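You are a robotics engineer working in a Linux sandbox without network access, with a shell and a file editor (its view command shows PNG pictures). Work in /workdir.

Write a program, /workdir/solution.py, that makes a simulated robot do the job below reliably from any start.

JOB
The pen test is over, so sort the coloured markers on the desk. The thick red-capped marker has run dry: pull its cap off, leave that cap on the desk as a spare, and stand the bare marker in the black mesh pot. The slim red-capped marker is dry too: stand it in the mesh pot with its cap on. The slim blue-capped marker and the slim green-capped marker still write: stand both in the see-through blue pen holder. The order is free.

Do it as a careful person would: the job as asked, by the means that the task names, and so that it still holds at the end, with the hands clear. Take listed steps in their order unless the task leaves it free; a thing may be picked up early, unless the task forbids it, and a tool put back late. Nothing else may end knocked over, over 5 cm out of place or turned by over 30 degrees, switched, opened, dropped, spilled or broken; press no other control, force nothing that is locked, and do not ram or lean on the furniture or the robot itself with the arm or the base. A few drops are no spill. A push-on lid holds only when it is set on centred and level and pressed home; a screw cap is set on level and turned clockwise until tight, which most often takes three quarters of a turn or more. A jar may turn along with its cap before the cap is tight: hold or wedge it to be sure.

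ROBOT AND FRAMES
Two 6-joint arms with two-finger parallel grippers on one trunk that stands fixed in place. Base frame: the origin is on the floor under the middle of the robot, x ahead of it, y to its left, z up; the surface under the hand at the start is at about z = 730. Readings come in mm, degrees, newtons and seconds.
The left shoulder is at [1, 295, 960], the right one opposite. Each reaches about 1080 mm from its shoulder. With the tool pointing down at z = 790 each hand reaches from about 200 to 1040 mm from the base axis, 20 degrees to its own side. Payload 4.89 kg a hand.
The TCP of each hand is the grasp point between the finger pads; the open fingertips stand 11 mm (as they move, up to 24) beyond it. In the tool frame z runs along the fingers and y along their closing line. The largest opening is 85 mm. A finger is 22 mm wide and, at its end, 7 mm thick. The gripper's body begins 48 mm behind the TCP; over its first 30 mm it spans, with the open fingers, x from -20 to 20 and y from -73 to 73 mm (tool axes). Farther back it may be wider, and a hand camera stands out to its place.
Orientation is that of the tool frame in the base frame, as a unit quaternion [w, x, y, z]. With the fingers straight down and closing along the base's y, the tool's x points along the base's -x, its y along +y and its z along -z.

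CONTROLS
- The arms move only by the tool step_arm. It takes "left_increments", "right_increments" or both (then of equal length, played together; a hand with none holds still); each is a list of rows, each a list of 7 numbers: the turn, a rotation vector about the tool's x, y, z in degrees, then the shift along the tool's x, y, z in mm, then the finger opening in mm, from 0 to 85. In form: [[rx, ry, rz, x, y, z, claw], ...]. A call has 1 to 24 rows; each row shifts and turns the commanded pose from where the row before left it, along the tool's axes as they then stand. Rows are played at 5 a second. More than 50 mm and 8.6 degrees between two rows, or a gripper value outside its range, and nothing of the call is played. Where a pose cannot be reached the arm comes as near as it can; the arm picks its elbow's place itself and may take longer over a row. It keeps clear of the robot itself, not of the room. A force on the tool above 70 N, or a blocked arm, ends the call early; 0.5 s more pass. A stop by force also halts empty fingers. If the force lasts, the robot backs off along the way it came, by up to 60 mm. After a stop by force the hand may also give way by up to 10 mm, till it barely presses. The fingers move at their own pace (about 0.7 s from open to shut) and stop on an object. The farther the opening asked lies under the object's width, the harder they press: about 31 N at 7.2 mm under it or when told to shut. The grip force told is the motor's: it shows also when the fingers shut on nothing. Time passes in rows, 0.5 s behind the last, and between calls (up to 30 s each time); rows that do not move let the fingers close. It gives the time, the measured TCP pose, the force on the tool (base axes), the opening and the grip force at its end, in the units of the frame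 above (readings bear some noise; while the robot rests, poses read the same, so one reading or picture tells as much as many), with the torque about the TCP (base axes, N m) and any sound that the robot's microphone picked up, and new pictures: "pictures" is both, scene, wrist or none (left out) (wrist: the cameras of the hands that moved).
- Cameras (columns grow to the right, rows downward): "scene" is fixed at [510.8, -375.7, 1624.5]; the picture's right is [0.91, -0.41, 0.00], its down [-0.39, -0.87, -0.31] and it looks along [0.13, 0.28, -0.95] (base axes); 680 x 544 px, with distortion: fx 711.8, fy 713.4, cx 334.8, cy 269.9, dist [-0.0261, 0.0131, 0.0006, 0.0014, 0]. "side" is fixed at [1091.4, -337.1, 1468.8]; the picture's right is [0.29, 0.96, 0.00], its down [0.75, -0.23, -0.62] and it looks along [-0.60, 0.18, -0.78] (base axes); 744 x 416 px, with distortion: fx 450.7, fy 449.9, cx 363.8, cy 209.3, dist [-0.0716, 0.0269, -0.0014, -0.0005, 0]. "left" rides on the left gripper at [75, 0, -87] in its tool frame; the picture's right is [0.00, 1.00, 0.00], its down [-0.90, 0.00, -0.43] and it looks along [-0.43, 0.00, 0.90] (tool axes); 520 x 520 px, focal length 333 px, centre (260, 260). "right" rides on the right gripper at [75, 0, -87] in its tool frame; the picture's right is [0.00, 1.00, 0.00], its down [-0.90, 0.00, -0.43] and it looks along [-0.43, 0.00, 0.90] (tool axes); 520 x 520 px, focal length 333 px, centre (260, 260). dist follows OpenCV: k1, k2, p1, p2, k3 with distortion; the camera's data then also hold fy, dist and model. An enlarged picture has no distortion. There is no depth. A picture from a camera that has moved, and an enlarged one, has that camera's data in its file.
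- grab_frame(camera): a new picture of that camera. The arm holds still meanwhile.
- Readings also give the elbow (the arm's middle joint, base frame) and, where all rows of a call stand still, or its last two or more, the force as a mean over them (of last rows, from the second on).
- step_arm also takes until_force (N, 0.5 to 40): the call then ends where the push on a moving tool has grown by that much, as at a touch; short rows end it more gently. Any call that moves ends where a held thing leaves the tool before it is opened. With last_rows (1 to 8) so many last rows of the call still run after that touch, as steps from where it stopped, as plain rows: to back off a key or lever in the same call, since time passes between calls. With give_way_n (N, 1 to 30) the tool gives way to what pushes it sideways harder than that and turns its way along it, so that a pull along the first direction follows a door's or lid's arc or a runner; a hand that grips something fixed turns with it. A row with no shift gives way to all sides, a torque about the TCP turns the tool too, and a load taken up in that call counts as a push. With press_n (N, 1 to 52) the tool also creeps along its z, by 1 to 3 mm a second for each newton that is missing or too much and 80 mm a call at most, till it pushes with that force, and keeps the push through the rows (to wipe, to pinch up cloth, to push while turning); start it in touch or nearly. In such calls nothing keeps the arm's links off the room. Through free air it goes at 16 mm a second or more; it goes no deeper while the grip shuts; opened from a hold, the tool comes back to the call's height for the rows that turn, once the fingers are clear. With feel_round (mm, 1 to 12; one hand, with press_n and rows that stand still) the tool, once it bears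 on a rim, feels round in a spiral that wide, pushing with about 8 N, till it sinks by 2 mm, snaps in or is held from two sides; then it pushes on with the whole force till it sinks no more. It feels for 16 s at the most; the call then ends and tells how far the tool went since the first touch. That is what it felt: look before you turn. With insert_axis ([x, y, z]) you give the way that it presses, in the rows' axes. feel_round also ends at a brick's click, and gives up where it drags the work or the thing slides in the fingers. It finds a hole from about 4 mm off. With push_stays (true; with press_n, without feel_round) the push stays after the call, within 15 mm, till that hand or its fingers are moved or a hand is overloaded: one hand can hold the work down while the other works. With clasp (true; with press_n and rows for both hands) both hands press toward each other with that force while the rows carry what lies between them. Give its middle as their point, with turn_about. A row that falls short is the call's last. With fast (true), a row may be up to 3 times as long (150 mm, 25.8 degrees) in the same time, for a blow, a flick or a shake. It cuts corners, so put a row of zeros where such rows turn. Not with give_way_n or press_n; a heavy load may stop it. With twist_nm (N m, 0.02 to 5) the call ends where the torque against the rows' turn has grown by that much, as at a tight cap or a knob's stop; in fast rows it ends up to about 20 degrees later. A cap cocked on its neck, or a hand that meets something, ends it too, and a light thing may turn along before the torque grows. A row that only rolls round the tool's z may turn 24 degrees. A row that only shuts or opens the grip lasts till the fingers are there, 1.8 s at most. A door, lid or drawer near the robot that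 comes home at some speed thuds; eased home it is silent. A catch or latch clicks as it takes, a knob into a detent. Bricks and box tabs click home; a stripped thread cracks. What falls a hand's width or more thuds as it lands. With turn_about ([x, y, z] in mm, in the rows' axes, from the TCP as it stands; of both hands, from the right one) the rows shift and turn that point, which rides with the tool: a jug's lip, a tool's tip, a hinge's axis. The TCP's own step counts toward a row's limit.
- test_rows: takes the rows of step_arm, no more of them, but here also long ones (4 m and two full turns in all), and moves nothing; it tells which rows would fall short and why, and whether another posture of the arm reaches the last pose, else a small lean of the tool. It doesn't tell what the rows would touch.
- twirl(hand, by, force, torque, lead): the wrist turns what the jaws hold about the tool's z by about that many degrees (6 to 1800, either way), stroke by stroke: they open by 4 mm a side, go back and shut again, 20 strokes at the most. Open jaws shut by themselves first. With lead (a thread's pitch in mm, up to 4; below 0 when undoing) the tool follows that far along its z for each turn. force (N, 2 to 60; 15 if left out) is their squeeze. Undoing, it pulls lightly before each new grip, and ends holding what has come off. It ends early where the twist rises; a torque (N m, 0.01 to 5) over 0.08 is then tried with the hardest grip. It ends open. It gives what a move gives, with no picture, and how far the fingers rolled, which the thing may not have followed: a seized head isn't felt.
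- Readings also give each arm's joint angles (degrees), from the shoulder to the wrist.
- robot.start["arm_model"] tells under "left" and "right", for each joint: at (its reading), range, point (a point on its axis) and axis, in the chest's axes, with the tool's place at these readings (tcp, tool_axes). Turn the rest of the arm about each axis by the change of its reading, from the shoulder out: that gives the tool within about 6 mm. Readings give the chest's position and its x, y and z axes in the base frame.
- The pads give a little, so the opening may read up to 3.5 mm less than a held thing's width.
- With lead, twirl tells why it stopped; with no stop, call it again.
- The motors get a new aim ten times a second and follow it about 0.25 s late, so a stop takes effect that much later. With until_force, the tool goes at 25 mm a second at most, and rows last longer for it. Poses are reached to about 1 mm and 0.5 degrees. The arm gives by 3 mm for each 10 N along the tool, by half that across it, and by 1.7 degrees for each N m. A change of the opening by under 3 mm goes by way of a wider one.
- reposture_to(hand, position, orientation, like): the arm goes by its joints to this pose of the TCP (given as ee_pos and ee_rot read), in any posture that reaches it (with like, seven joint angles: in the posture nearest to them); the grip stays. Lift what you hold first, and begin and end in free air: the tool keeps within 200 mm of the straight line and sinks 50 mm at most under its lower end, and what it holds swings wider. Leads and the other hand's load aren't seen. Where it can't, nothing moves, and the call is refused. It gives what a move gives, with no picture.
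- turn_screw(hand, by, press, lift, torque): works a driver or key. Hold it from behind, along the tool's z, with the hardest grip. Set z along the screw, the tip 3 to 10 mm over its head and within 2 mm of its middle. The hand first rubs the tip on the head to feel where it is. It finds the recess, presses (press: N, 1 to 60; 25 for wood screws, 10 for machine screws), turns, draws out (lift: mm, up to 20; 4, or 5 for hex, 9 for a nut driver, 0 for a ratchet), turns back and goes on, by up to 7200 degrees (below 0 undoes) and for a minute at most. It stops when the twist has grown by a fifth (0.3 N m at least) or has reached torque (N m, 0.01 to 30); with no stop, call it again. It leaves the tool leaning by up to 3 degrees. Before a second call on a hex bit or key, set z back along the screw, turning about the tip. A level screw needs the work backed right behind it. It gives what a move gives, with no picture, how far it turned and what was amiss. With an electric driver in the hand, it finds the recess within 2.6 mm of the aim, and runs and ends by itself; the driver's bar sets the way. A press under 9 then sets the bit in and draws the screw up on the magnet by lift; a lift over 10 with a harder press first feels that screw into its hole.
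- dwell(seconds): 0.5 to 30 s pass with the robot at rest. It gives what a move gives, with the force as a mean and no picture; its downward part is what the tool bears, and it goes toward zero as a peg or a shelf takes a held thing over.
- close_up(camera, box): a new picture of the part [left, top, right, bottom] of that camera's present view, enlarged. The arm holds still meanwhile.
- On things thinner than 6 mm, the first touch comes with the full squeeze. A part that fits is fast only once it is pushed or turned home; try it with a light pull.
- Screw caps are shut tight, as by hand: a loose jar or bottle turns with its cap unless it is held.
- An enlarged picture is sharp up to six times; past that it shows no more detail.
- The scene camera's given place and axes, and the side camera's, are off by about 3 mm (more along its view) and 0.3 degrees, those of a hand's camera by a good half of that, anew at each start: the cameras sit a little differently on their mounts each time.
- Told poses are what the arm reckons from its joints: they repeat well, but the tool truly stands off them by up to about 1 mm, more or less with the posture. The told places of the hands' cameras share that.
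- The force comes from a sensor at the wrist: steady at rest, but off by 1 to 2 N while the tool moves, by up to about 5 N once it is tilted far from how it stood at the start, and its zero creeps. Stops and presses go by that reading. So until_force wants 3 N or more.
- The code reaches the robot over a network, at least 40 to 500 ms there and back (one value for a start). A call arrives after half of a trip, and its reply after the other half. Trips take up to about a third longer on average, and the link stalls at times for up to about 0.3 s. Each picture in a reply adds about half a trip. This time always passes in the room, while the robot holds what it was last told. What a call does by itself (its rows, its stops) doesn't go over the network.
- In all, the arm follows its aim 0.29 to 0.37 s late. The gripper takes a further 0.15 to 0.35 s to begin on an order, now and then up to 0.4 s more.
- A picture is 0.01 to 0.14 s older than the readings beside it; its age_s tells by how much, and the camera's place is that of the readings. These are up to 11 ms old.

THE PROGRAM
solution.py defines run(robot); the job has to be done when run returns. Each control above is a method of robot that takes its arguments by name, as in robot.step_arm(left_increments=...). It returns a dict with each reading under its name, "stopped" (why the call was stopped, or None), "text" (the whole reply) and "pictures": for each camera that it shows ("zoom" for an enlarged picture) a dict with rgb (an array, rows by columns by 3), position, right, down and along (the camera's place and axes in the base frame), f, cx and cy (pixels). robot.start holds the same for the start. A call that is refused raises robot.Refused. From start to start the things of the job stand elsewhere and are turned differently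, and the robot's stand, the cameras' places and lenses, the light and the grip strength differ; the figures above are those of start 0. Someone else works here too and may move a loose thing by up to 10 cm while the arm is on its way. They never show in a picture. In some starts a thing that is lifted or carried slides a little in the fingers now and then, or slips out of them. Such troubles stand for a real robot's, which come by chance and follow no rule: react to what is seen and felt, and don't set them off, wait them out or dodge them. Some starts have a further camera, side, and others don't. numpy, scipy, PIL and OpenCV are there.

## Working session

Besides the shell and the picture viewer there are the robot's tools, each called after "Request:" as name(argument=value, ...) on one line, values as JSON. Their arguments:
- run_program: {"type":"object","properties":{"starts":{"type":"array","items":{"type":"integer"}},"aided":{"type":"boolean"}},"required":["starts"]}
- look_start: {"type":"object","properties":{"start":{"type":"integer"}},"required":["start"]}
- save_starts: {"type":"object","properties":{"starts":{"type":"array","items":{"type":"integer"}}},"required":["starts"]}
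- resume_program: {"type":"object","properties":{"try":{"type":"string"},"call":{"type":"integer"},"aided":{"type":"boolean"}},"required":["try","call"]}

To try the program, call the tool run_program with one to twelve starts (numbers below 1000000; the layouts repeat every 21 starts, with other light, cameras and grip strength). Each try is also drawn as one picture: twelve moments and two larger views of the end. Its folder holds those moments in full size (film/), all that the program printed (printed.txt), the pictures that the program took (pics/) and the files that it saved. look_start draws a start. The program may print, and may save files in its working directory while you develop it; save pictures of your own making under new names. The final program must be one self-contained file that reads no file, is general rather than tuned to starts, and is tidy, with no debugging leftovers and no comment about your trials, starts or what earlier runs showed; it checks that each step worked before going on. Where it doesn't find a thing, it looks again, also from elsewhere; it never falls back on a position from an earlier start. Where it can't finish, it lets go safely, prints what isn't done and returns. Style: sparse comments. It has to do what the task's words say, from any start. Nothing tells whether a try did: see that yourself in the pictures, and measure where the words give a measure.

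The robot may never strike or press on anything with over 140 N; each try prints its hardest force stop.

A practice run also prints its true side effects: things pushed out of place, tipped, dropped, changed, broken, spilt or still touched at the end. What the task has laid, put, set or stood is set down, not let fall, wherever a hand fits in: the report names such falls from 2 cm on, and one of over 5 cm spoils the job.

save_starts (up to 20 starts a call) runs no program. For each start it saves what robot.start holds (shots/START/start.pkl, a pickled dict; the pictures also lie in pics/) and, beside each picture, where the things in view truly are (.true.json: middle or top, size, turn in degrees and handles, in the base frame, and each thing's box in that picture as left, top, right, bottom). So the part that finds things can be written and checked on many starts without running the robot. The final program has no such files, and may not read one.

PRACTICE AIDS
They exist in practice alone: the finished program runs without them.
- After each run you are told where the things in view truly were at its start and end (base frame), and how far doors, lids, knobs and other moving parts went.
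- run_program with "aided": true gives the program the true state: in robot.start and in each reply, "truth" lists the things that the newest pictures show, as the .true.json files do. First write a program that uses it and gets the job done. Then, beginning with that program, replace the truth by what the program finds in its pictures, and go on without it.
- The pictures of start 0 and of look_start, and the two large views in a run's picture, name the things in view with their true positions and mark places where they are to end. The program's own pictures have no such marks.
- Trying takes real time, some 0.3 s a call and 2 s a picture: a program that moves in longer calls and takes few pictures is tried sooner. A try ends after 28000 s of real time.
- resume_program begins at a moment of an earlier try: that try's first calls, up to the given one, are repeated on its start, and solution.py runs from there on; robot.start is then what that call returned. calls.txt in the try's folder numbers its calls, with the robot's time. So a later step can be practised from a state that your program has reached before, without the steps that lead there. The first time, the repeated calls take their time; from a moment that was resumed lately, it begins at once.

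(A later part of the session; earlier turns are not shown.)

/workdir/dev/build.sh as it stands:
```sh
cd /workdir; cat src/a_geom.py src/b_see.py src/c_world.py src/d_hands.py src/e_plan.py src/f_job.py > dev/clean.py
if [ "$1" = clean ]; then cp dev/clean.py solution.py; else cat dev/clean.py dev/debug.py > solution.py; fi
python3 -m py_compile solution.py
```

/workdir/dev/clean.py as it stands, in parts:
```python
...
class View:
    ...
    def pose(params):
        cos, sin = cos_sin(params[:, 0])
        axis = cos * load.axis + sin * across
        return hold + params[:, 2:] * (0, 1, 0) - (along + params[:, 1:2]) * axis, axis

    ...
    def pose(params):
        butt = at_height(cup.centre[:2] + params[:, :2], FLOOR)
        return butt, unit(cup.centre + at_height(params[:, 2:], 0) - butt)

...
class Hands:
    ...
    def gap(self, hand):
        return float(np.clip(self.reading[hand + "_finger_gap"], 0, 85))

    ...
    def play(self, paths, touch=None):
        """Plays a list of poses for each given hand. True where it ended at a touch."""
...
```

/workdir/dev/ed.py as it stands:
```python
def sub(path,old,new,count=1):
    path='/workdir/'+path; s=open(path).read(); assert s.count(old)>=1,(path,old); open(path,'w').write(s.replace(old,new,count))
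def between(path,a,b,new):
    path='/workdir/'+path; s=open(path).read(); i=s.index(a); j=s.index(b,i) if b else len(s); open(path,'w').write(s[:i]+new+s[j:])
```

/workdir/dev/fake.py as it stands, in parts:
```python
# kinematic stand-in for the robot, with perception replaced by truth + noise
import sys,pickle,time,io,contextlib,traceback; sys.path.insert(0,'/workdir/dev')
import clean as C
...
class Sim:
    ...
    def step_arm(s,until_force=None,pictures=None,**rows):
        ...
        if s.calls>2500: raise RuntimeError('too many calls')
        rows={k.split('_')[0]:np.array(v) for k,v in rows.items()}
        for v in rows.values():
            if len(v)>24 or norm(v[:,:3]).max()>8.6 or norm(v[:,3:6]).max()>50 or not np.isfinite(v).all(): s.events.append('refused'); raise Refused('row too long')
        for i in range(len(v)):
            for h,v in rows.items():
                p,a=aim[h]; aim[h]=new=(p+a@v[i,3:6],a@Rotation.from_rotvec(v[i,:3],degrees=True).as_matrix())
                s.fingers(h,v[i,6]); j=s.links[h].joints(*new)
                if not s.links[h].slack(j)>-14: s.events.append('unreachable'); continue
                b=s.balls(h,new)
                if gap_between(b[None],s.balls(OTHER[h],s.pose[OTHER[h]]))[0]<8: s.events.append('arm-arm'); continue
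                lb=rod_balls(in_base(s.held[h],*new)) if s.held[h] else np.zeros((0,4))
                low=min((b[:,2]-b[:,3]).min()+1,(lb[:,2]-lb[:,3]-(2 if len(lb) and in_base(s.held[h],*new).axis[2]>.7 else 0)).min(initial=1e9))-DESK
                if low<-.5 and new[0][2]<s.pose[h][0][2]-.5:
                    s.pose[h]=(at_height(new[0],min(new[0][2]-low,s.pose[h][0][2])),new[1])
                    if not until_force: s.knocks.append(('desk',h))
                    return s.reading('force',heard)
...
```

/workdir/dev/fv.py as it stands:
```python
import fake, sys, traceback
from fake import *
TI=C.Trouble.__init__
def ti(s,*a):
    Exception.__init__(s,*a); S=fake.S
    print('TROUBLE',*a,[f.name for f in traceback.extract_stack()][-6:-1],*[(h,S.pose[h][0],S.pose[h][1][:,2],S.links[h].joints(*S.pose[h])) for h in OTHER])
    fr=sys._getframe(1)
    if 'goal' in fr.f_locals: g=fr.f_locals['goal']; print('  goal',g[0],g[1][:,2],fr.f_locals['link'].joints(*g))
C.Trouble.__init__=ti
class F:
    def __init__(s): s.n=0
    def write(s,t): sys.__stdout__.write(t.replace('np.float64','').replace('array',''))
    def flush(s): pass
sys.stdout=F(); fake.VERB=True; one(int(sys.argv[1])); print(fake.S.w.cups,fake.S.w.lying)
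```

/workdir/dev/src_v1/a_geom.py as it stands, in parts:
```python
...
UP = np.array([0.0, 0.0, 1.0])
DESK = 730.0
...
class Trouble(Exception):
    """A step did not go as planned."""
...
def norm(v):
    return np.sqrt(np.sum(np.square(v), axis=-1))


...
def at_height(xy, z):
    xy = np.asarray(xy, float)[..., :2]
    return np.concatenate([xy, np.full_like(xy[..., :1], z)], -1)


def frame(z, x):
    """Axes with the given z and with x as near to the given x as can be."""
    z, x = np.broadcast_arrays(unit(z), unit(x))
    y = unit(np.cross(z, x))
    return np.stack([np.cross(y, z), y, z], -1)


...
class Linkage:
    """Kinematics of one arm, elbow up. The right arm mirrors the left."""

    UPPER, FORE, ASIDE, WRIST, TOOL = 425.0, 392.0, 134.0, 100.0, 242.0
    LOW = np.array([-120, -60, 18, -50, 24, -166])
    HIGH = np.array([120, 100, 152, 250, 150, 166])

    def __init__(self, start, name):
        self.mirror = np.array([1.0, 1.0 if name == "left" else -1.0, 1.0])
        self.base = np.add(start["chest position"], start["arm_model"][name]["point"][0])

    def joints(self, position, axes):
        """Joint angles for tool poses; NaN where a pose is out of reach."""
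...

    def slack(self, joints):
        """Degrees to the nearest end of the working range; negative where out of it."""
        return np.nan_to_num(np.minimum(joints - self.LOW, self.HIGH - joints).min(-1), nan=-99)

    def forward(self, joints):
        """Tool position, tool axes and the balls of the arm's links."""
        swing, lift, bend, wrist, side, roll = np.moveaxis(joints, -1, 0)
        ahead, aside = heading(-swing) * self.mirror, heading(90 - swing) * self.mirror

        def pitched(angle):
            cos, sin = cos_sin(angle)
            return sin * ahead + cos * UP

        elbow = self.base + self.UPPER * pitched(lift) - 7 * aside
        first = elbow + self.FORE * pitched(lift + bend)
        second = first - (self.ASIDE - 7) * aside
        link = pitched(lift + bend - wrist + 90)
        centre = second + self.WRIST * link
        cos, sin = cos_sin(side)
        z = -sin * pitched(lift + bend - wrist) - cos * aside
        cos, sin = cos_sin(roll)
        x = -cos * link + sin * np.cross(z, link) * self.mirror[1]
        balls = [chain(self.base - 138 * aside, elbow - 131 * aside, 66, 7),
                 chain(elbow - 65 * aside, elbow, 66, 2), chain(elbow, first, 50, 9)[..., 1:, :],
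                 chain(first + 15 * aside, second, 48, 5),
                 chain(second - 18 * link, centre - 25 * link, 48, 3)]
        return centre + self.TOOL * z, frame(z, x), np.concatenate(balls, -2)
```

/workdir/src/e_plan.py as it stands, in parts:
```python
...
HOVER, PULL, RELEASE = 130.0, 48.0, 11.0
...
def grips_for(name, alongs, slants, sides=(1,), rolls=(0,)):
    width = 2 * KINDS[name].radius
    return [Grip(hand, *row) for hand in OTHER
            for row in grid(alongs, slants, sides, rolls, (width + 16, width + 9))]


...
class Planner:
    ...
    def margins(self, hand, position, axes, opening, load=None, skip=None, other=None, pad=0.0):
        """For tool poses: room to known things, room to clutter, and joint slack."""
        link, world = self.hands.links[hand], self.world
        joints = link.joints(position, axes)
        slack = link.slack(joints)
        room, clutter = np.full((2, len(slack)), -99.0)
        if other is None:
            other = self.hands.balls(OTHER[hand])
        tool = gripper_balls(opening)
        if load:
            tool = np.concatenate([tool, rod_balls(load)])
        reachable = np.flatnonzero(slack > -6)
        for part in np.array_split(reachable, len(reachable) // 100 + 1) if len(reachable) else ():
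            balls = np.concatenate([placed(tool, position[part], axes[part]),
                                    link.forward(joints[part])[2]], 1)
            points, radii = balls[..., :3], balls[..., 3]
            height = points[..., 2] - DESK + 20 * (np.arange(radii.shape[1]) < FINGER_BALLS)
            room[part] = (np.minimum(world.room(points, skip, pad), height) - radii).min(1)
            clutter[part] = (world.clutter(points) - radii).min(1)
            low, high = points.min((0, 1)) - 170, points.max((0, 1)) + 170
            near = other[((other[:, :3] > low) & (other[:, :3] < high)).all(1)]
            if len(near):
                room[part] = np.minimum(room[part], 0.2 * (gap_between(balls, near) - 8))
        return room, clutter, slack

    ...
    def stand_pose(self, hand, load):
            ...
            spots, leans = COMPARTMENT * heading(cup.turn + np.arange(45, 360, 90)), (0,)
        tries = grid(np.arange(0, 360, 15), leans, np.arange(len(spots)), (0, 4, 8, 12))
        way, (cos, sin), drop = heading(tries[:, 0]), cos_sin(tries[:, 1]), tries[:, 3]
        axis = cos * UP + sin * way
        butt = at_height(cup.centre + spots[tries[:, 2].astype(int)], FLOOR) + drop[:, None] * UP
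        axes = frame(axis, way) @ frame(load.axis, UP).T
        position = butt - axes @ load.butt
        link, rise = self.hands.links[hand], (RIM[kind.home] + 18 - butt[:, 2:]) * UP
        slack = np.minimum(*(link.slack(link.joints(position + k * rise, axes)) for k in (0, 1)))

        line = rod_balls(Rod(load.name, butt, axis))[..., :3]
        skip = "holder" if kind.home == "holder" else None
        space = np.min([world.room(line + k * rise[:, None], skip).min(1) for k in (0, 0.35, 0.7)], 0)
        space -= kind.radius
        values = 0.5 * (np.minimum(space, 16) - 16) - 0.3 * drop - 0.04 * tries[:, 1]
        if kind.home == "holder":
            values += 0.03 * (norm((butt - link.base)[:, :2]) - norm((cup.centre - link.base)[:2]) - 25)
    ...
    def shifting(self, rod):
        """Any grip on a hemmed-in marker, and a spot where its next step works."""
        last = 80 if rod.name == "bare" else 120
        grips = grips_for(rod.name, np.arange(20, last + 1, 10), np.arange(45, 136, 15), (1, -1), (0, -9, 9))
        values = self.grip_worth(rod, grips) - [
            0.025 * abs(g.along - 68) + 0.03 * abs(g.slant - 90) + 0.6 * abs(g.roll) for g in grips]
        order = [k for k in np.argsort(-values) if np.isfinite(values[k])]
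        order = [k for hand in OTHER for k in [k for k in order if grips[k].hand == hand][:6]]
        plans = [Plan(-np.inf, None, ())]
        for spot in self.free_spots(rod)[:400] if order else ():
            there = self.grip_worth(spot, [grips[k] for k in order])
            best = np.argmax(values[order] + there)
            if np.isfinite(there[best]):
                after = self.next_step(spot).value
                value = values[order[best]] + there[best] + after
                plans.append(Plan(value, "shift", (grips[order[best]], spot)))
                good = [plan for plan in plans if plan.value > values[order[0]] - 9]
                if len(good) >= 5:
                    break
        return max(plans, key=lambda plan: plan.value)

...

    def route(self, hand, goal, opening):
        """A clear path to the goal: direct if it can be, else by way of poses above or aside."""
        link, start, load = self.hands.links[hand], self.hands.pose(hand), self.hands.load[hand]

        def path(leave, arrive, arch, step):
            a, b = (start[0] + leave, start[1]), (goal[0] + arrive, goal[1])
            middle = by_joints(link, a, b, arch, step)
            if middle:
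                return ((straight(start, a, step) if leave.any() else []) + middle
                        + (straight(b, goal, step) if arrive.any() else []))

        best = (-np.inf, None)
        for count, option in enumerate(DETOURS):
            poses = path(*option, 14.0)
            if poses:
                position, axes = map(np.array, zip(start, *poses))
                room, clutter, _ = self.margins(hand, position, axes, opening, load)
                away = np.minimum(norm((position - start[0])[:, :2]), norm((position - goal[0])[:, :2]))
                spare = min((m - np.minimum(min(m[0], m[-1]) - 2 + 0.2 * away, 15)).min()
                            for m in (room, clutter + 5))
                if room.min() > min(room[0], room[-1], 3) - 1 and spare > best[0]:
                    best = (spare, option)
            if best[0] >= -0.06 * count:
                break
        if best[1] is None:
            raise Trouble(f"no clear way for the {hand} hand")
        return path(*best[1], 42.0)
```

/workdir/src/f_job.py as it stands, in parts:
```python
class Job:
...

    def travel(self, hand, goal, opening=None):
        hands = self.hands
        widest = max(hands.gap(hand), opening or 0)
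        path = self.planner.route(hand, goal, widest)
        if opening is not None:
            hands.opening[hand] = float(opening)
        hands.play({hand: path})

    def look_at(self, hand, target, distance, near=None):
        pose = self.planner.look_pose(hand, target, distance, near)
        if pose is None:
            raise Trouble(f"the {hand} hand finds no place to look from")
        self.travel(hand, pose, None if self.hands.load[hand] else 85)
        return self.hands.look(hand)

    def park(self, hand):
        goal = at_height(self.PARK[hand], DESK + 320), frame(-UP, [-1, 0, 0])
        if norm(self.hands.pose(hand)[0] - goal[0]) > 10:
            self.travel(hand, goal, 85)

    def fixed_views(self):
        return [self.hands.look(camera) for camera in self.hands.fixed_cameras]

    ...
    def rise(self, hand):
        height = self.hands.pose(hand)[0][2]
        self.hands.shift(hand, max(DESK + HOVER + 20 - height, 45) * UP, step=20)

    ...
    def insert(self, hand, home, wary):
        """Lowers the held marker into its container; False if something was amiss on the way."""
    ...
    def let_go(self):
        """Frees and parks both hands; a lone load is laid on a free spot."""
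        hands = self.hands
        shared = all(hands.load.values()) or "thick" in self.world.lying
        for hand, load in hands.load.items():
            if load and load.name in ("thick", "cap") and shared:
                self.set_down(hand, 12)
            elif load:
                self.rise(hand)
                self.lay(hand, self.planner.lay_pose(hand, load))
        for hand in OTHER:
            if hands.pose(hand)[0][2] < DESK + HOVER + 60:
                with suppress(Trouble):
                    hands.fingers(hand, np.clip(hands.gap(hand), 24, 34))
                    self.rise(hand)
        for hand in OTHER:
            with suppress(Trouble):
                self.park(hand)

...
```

```bash
cd /workdir; pkill -f fake.py; cat /tmp/a.txt /tmp/b.txt | awk '$1>83' | grep "FAIL\|KNOCK\|no clear\|no place\|short\|no room" | cut -c1-420; cd dev; export OMP_NUM_THREADS=1 OPENBLAS_NUM_THREADS=1; (python3 fv.py 25 | cut -c1-330 | grep -B1 -A1 "TROUBLE\|Cup" >/tmp/c.txt & python3 fv.py 45 | cut -c1-330 | grep -B1 -A1 "TROUBLE no\|Cup" > /tmp/d.txt; wait); cat /tmp/c.txt /tmp/d.txt
```

```text
130 FAIL  calls 142 30s worst -4.4 steps 9 {'slip bare': 1, 'slip green': 1} {'the bare thick marker left the fingers': 1, 'the slim green marker left the fingers': 1, 'Not done: slim green marker': 1} [] 
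choose Plan(value=(-0.6900588724047643), action='stand', arguments=('bare', Grip(hand='left', along=(83.0), slant=(52.0), side=(1.0), roll=(0.0), opening=(33.0))))
TROUBLE the left hand finds no place to look from ['run', 'work', 'stand', 'see_home', 'look_at'] ('left', ([ 564.6, -374.9,  902.6]), ([-0.2, -0.7, -0.7]), ([ 39.9,  59.5,  50.9, 132.5,  50.9, -57.2])) ('right', ([ 510.1, -329.9, 1049.9]), ([ 0.,  0., -1.]), ([ -5.7,  -5.7, 109.1, 103.4,  90. ,  -5.7]))
Looking again: the left hand finds no place to look from
TROUBLE no clear way for the left hand ['work', 'let_go', 'park', 'travel', 'route'] ('left', ([ 564.6, -374.9,  947.6]), ([-0.2, -0.7, -0.7]), ([ 39.9,  57. ,  48.9, 128. ,  50.9, -57.2])) ('right', ([ 510.1, -329.9, 1049.9]), ([ 0.,  0., -1.]), ([ -5.7,  -5.7, 109.1, 103.4,  90. ,  -5.7]))
  goal [ 510.  240. 1050.] [-0. -0. -1.] [  5.8  -2.1 105.7 103.7  90.    5.8]
--
25 OK  calls 143 21s worst -3.4 steps 8 {} {} [] 
{'pot': Cup(centre=([ 563.9, -379.8,  828. ]), turn=19.493861801653523, error=2.0), 'holder': Cup(centre=([557.5, -92.9, 839. ]), turn=53.71750448383775, error=2.0)} {'cap': Rod(name='cap', butt=([586.7, 163. , 738.5]), axis=([ 0.5,  0.9, -0. ]), error=0.0)}
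choose Plan(value=(-0.6900588724047385), action='stand', arguments=('bare', Grip(hand='left', along=(83.0), slant=(52.0), side=(1.0), roll=(0.0), opening=(33.0))))
TROUBLE no clear way for the left hand ['work', 'stand', 'insert', 'travel', 'route'] ('left', ([ 619.6, -289.6,  972.9]), ([-0.3, -0.6, -0.8]), ([ 33.1,  57.3,  38. ,  97.8,  50.1, -86. ])) ('right', ([ 510. , -329.7, 1050.2]), ([-0.,  0., -1.]), ([ -5.6,  -5.7, 109.1, 103.4,  90. ,  -5.6]))
  goal [ 511.2 -316.5  944.5] [ 0.7  0.2 -0.7] [ 60.4  54.8  51.5 120.  132.2  70.1]
--
45 OK  calls 181 22s worst -6.4 steps 11 {'arm-arm': 3, 'slip blue': 1} {} [] 
{'pot': Cup(centre=([ 515.2, -316.5,  828. ]), turn=63.20785194577255, error=2.0), 'holder': Cup(centre=([ 659.9, -298.4,  839. ]), turn=9.573418169716868, error=2.0)} {'cap': Rod(name='cap', butt=([615.9, -84.9, 738.5]), axis=([ 0.5, -0.9,  0. ]), error=0.0)}
```

```bash
cd /workdir; python3 - <<'EOF'
import sys; sys.path.insert(0,'dev')
from ed import *
between('src/a_geom.py','    def slack(','    def forward(','''    def slack(self, joints, position):
        """Degrees to the nearest end of the working range, or cm to the other arm's side."""
        degrees = np.nan_to_num(np.minimum(joints - self.LOW, self.HIGH - joints).min(-1), nan=-99)
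        return np.minimum(degrees, (position[..., 1] * self.mirror[1] + self.ACROSS) / 10)

''')
sub('src/a_geom.py','''    LOW = np''','''    ACROSS = 290.0
    LOW = np''')
sub('src/e_plan.py','slack = link.slack(joints)','slack = link.slack(joints, position)')
sub('src/e_plan.py','link.slack(link.joints(position + k * rise, axes))','link.slack(link.joints(position + k * rise, axes), position)')
sub('src/e_plan.py','''        last = 80 if rod.name == "bare" else 120
        grips = grips_for(rod.name, np.arange(20, last + 1, 10),''','''        last = 90 if rod.name == "bare" else 120
        grips = grips_for(rod.name, np.arange(10, last + 1, 10),''')
sub('src/e_plan.py','''    def route(self, hand, goal, opening):
        """A clear path to the goal: direct if it can be, else by way of poses above or aside."""
        link, start, load = self.hands.links[hand], self.hands.pose(hand), self.hands.load[hand]
''','''    def route(self, hand, start, goal, opening):
        """A clear path, direct if it can be, else by way of poses above or aside; or None."""
        link, load = self.hands.links[hand], self.hands.load[hand]
''')
sub('src/e_plan.py','''        if best[1] is None:
            raise Trouble(f"no clear way for the {hand} hand")
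        return path(*best[1], 42.0)
''','''        return best[1] and path(*best[1], 42.0)
''')
between('src/f_job.py','    def travel(','    def look_at(','''    def parking(self, hand):
        return at_height(self.PARK[hand], DESK + 320), frame(-UP, [-1, 0, 0])

    def travel(self, hand, goal, opening=None):
        """Goes to the goal, by way of the parking place where there is no other way."""
        hands = self.hands
        widest = max(hands.gap(hand), opening or 0)
        for stops in ([hands.pose(hand), goal], [hands.pose(hand), self.parking(hand), goal]):
            legs = [self.planner.route(hand, a, b, widest) for a, b in zip(stops, stops[1:])]
            if all(legs):
                break
        else:
            raise Trouble(f"no clear way for the {hand} hand")
        if opening is not None:
            hands.opening[hand] = float(opening)
        hands.play({hand: sum(legs, [])})

''')
between('src/f_job.py','''        goal = at_height(self.PARK''','    def fixed_views(','''        if norm(self.hands.pose(hand)[0] - self.parking(hand)[0]) > 10:
            self.travel(hand, self.parking(hand), 85)

''')
sub('src/f_job.py','''            elif load:
                self.rise(hand)
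                self.lay''','''            elif load:
                if hands.pose(hand)[0][2] < DESK + HOVER + 60:
                    self.rise(hand)
                self.lay''')
sub('dev/fake.py',"if not s.links[h].slack(j)>-14:","if not s.links[h].slack(j,0*UP+[0,1e4*s.links[h].mirror[1],0])>-14:")
EOF
sh dev/build.sh; cd dev; export OMP_NUM_THREADS=1 OPENBLAS_NUM_THREADS=1; (for s in 130 25 45; do python3 fv.py $s | cut -c1-420 | tail -2; done >/tmp/c.txt & for s in 46 53 73; do python3 fv.py $s | cut -c1-420 | tail -2; done > /tmp/d.txt; wait); cat /tmp/c.txt /tmp/d.txt
```

```text
130 OK  calls 176 21s worst -27.3 steps 11 {'slip bare': 1, 'slip green': 1} {} [] 
{'pot': Cup(centre=([ 494.4, -111.4,  828. ]), turn=64.35532054383705, error=2.0), 'holder': Cup(centre=([850.7,  43.4, 839. ]), turn=3.9127540207792433, error=2.0)} {'cap': Rod(name='cap', butt=([579.8, 113.2, 738.5]), axis=([0., 1., 0.]), error=0.0)}
25 OK  calls 142 15s worst -2.9 steps 9 {} {} [] 
{'pot': Cup(centre=([ 563.9, -379.8,  828. ]), turn=19.493861801653523, error=2.0), 'holder': Cup(centre=([557.5, -92.9, 839. ]), turn=53.71750448383775, error=2.0)} {'cap': Rod(name='cap', butt=([586.7, 163. , 738.5]), axis=([ 0.5,  0.9, -0. ]), error=0.0)}
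45 OK  calls 141 11s worst -6.4 steps 9 {'slip blue': 1} {} [] 
{'pot': Cup(centre=([ 515.2, -316.5,  828. ]), turn=63.20785194577255, error=2.0), 'holder': Cup(centre=([ 659.9, -298.4,  839. ]), turn=9.573418169716868, error=2.0)} {'cap': Rod(name='cap', butt=([615.9, -84.9, 738.5]), axis=([ 0.5, -0.9,  0. ]), error=0.0)}
46 OK  calls 190 34s worst -11.9 steps 12 {'slip bare': 1, 'slip red': 1} {} [] 
{'pot': Cup(centre=([ 520.6, -324.3,  828. ]), turn=35.10851948806761, error=2.0), 'holder': Cup(centre=([605.8,  66.8, 839. ]), turn=0.6364315787214103, error=2.0)} {'cap': Rod(name='cap', butt=([ 713.5, -111.9,  738.5]), axis=([ 1., -0., -0.]), error=0.0)}
53 OK  calls 193 69s worst -13.9 steps 12 {'slip bare': 1, 'slip green': 1} {} [] 
{'pot': Cup(centre=([495.1,   1. , 828. ]), turn=29.801447203589568, error=2.0), 'holder': Cup(centre=([ 901.7, -186.5,  839. ]), turn=(37.5008025), error=(3.0704983739312017))} {'cap': Rod(name='cap', butt=([ 714.4, -107.4,  738.5]), axis=([ 1.,  0., -0.]), error=0.0)}
73 OK  calls 216 27s worst -4.8 steps 14 {'moved blue': 1, 'slip bare': 1, 'moved bare': 1, 'slip blue': 1} {} [] 
{'pot': Cup(centre=([613.5, 142.1, 828. ]), turn=19.790212379967745, error=2.0), 'holder': Cup(centre=([ 526.4, -325.1,  839. ]), turn=40.761773156603645, error=2.0)} {'cap': Rod(name='cap', butt=([ 685.2, -173.3,  738.5]), axis=([ 1., -0., -0.]), error=0.0)}
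```

```bash
cd /workdir/dev; mkdir -p f1; cp clean.py fake.py f1/; sed -i "s#sys.path.insert(0,'/workdir/dev')#sys.path.insert(0,'/workdir/dev/f1')#" f1/fake.py; export OMP_NUM_THREADS=1 OPENBLAS_NUM_THREADS=1; cd f1; nohup nice python3 fake.py 189 504 1 > /tmp/f1.txt 2>&1 &
cd /workdir; sh dev/build.sh
```

```text
(no output)
```

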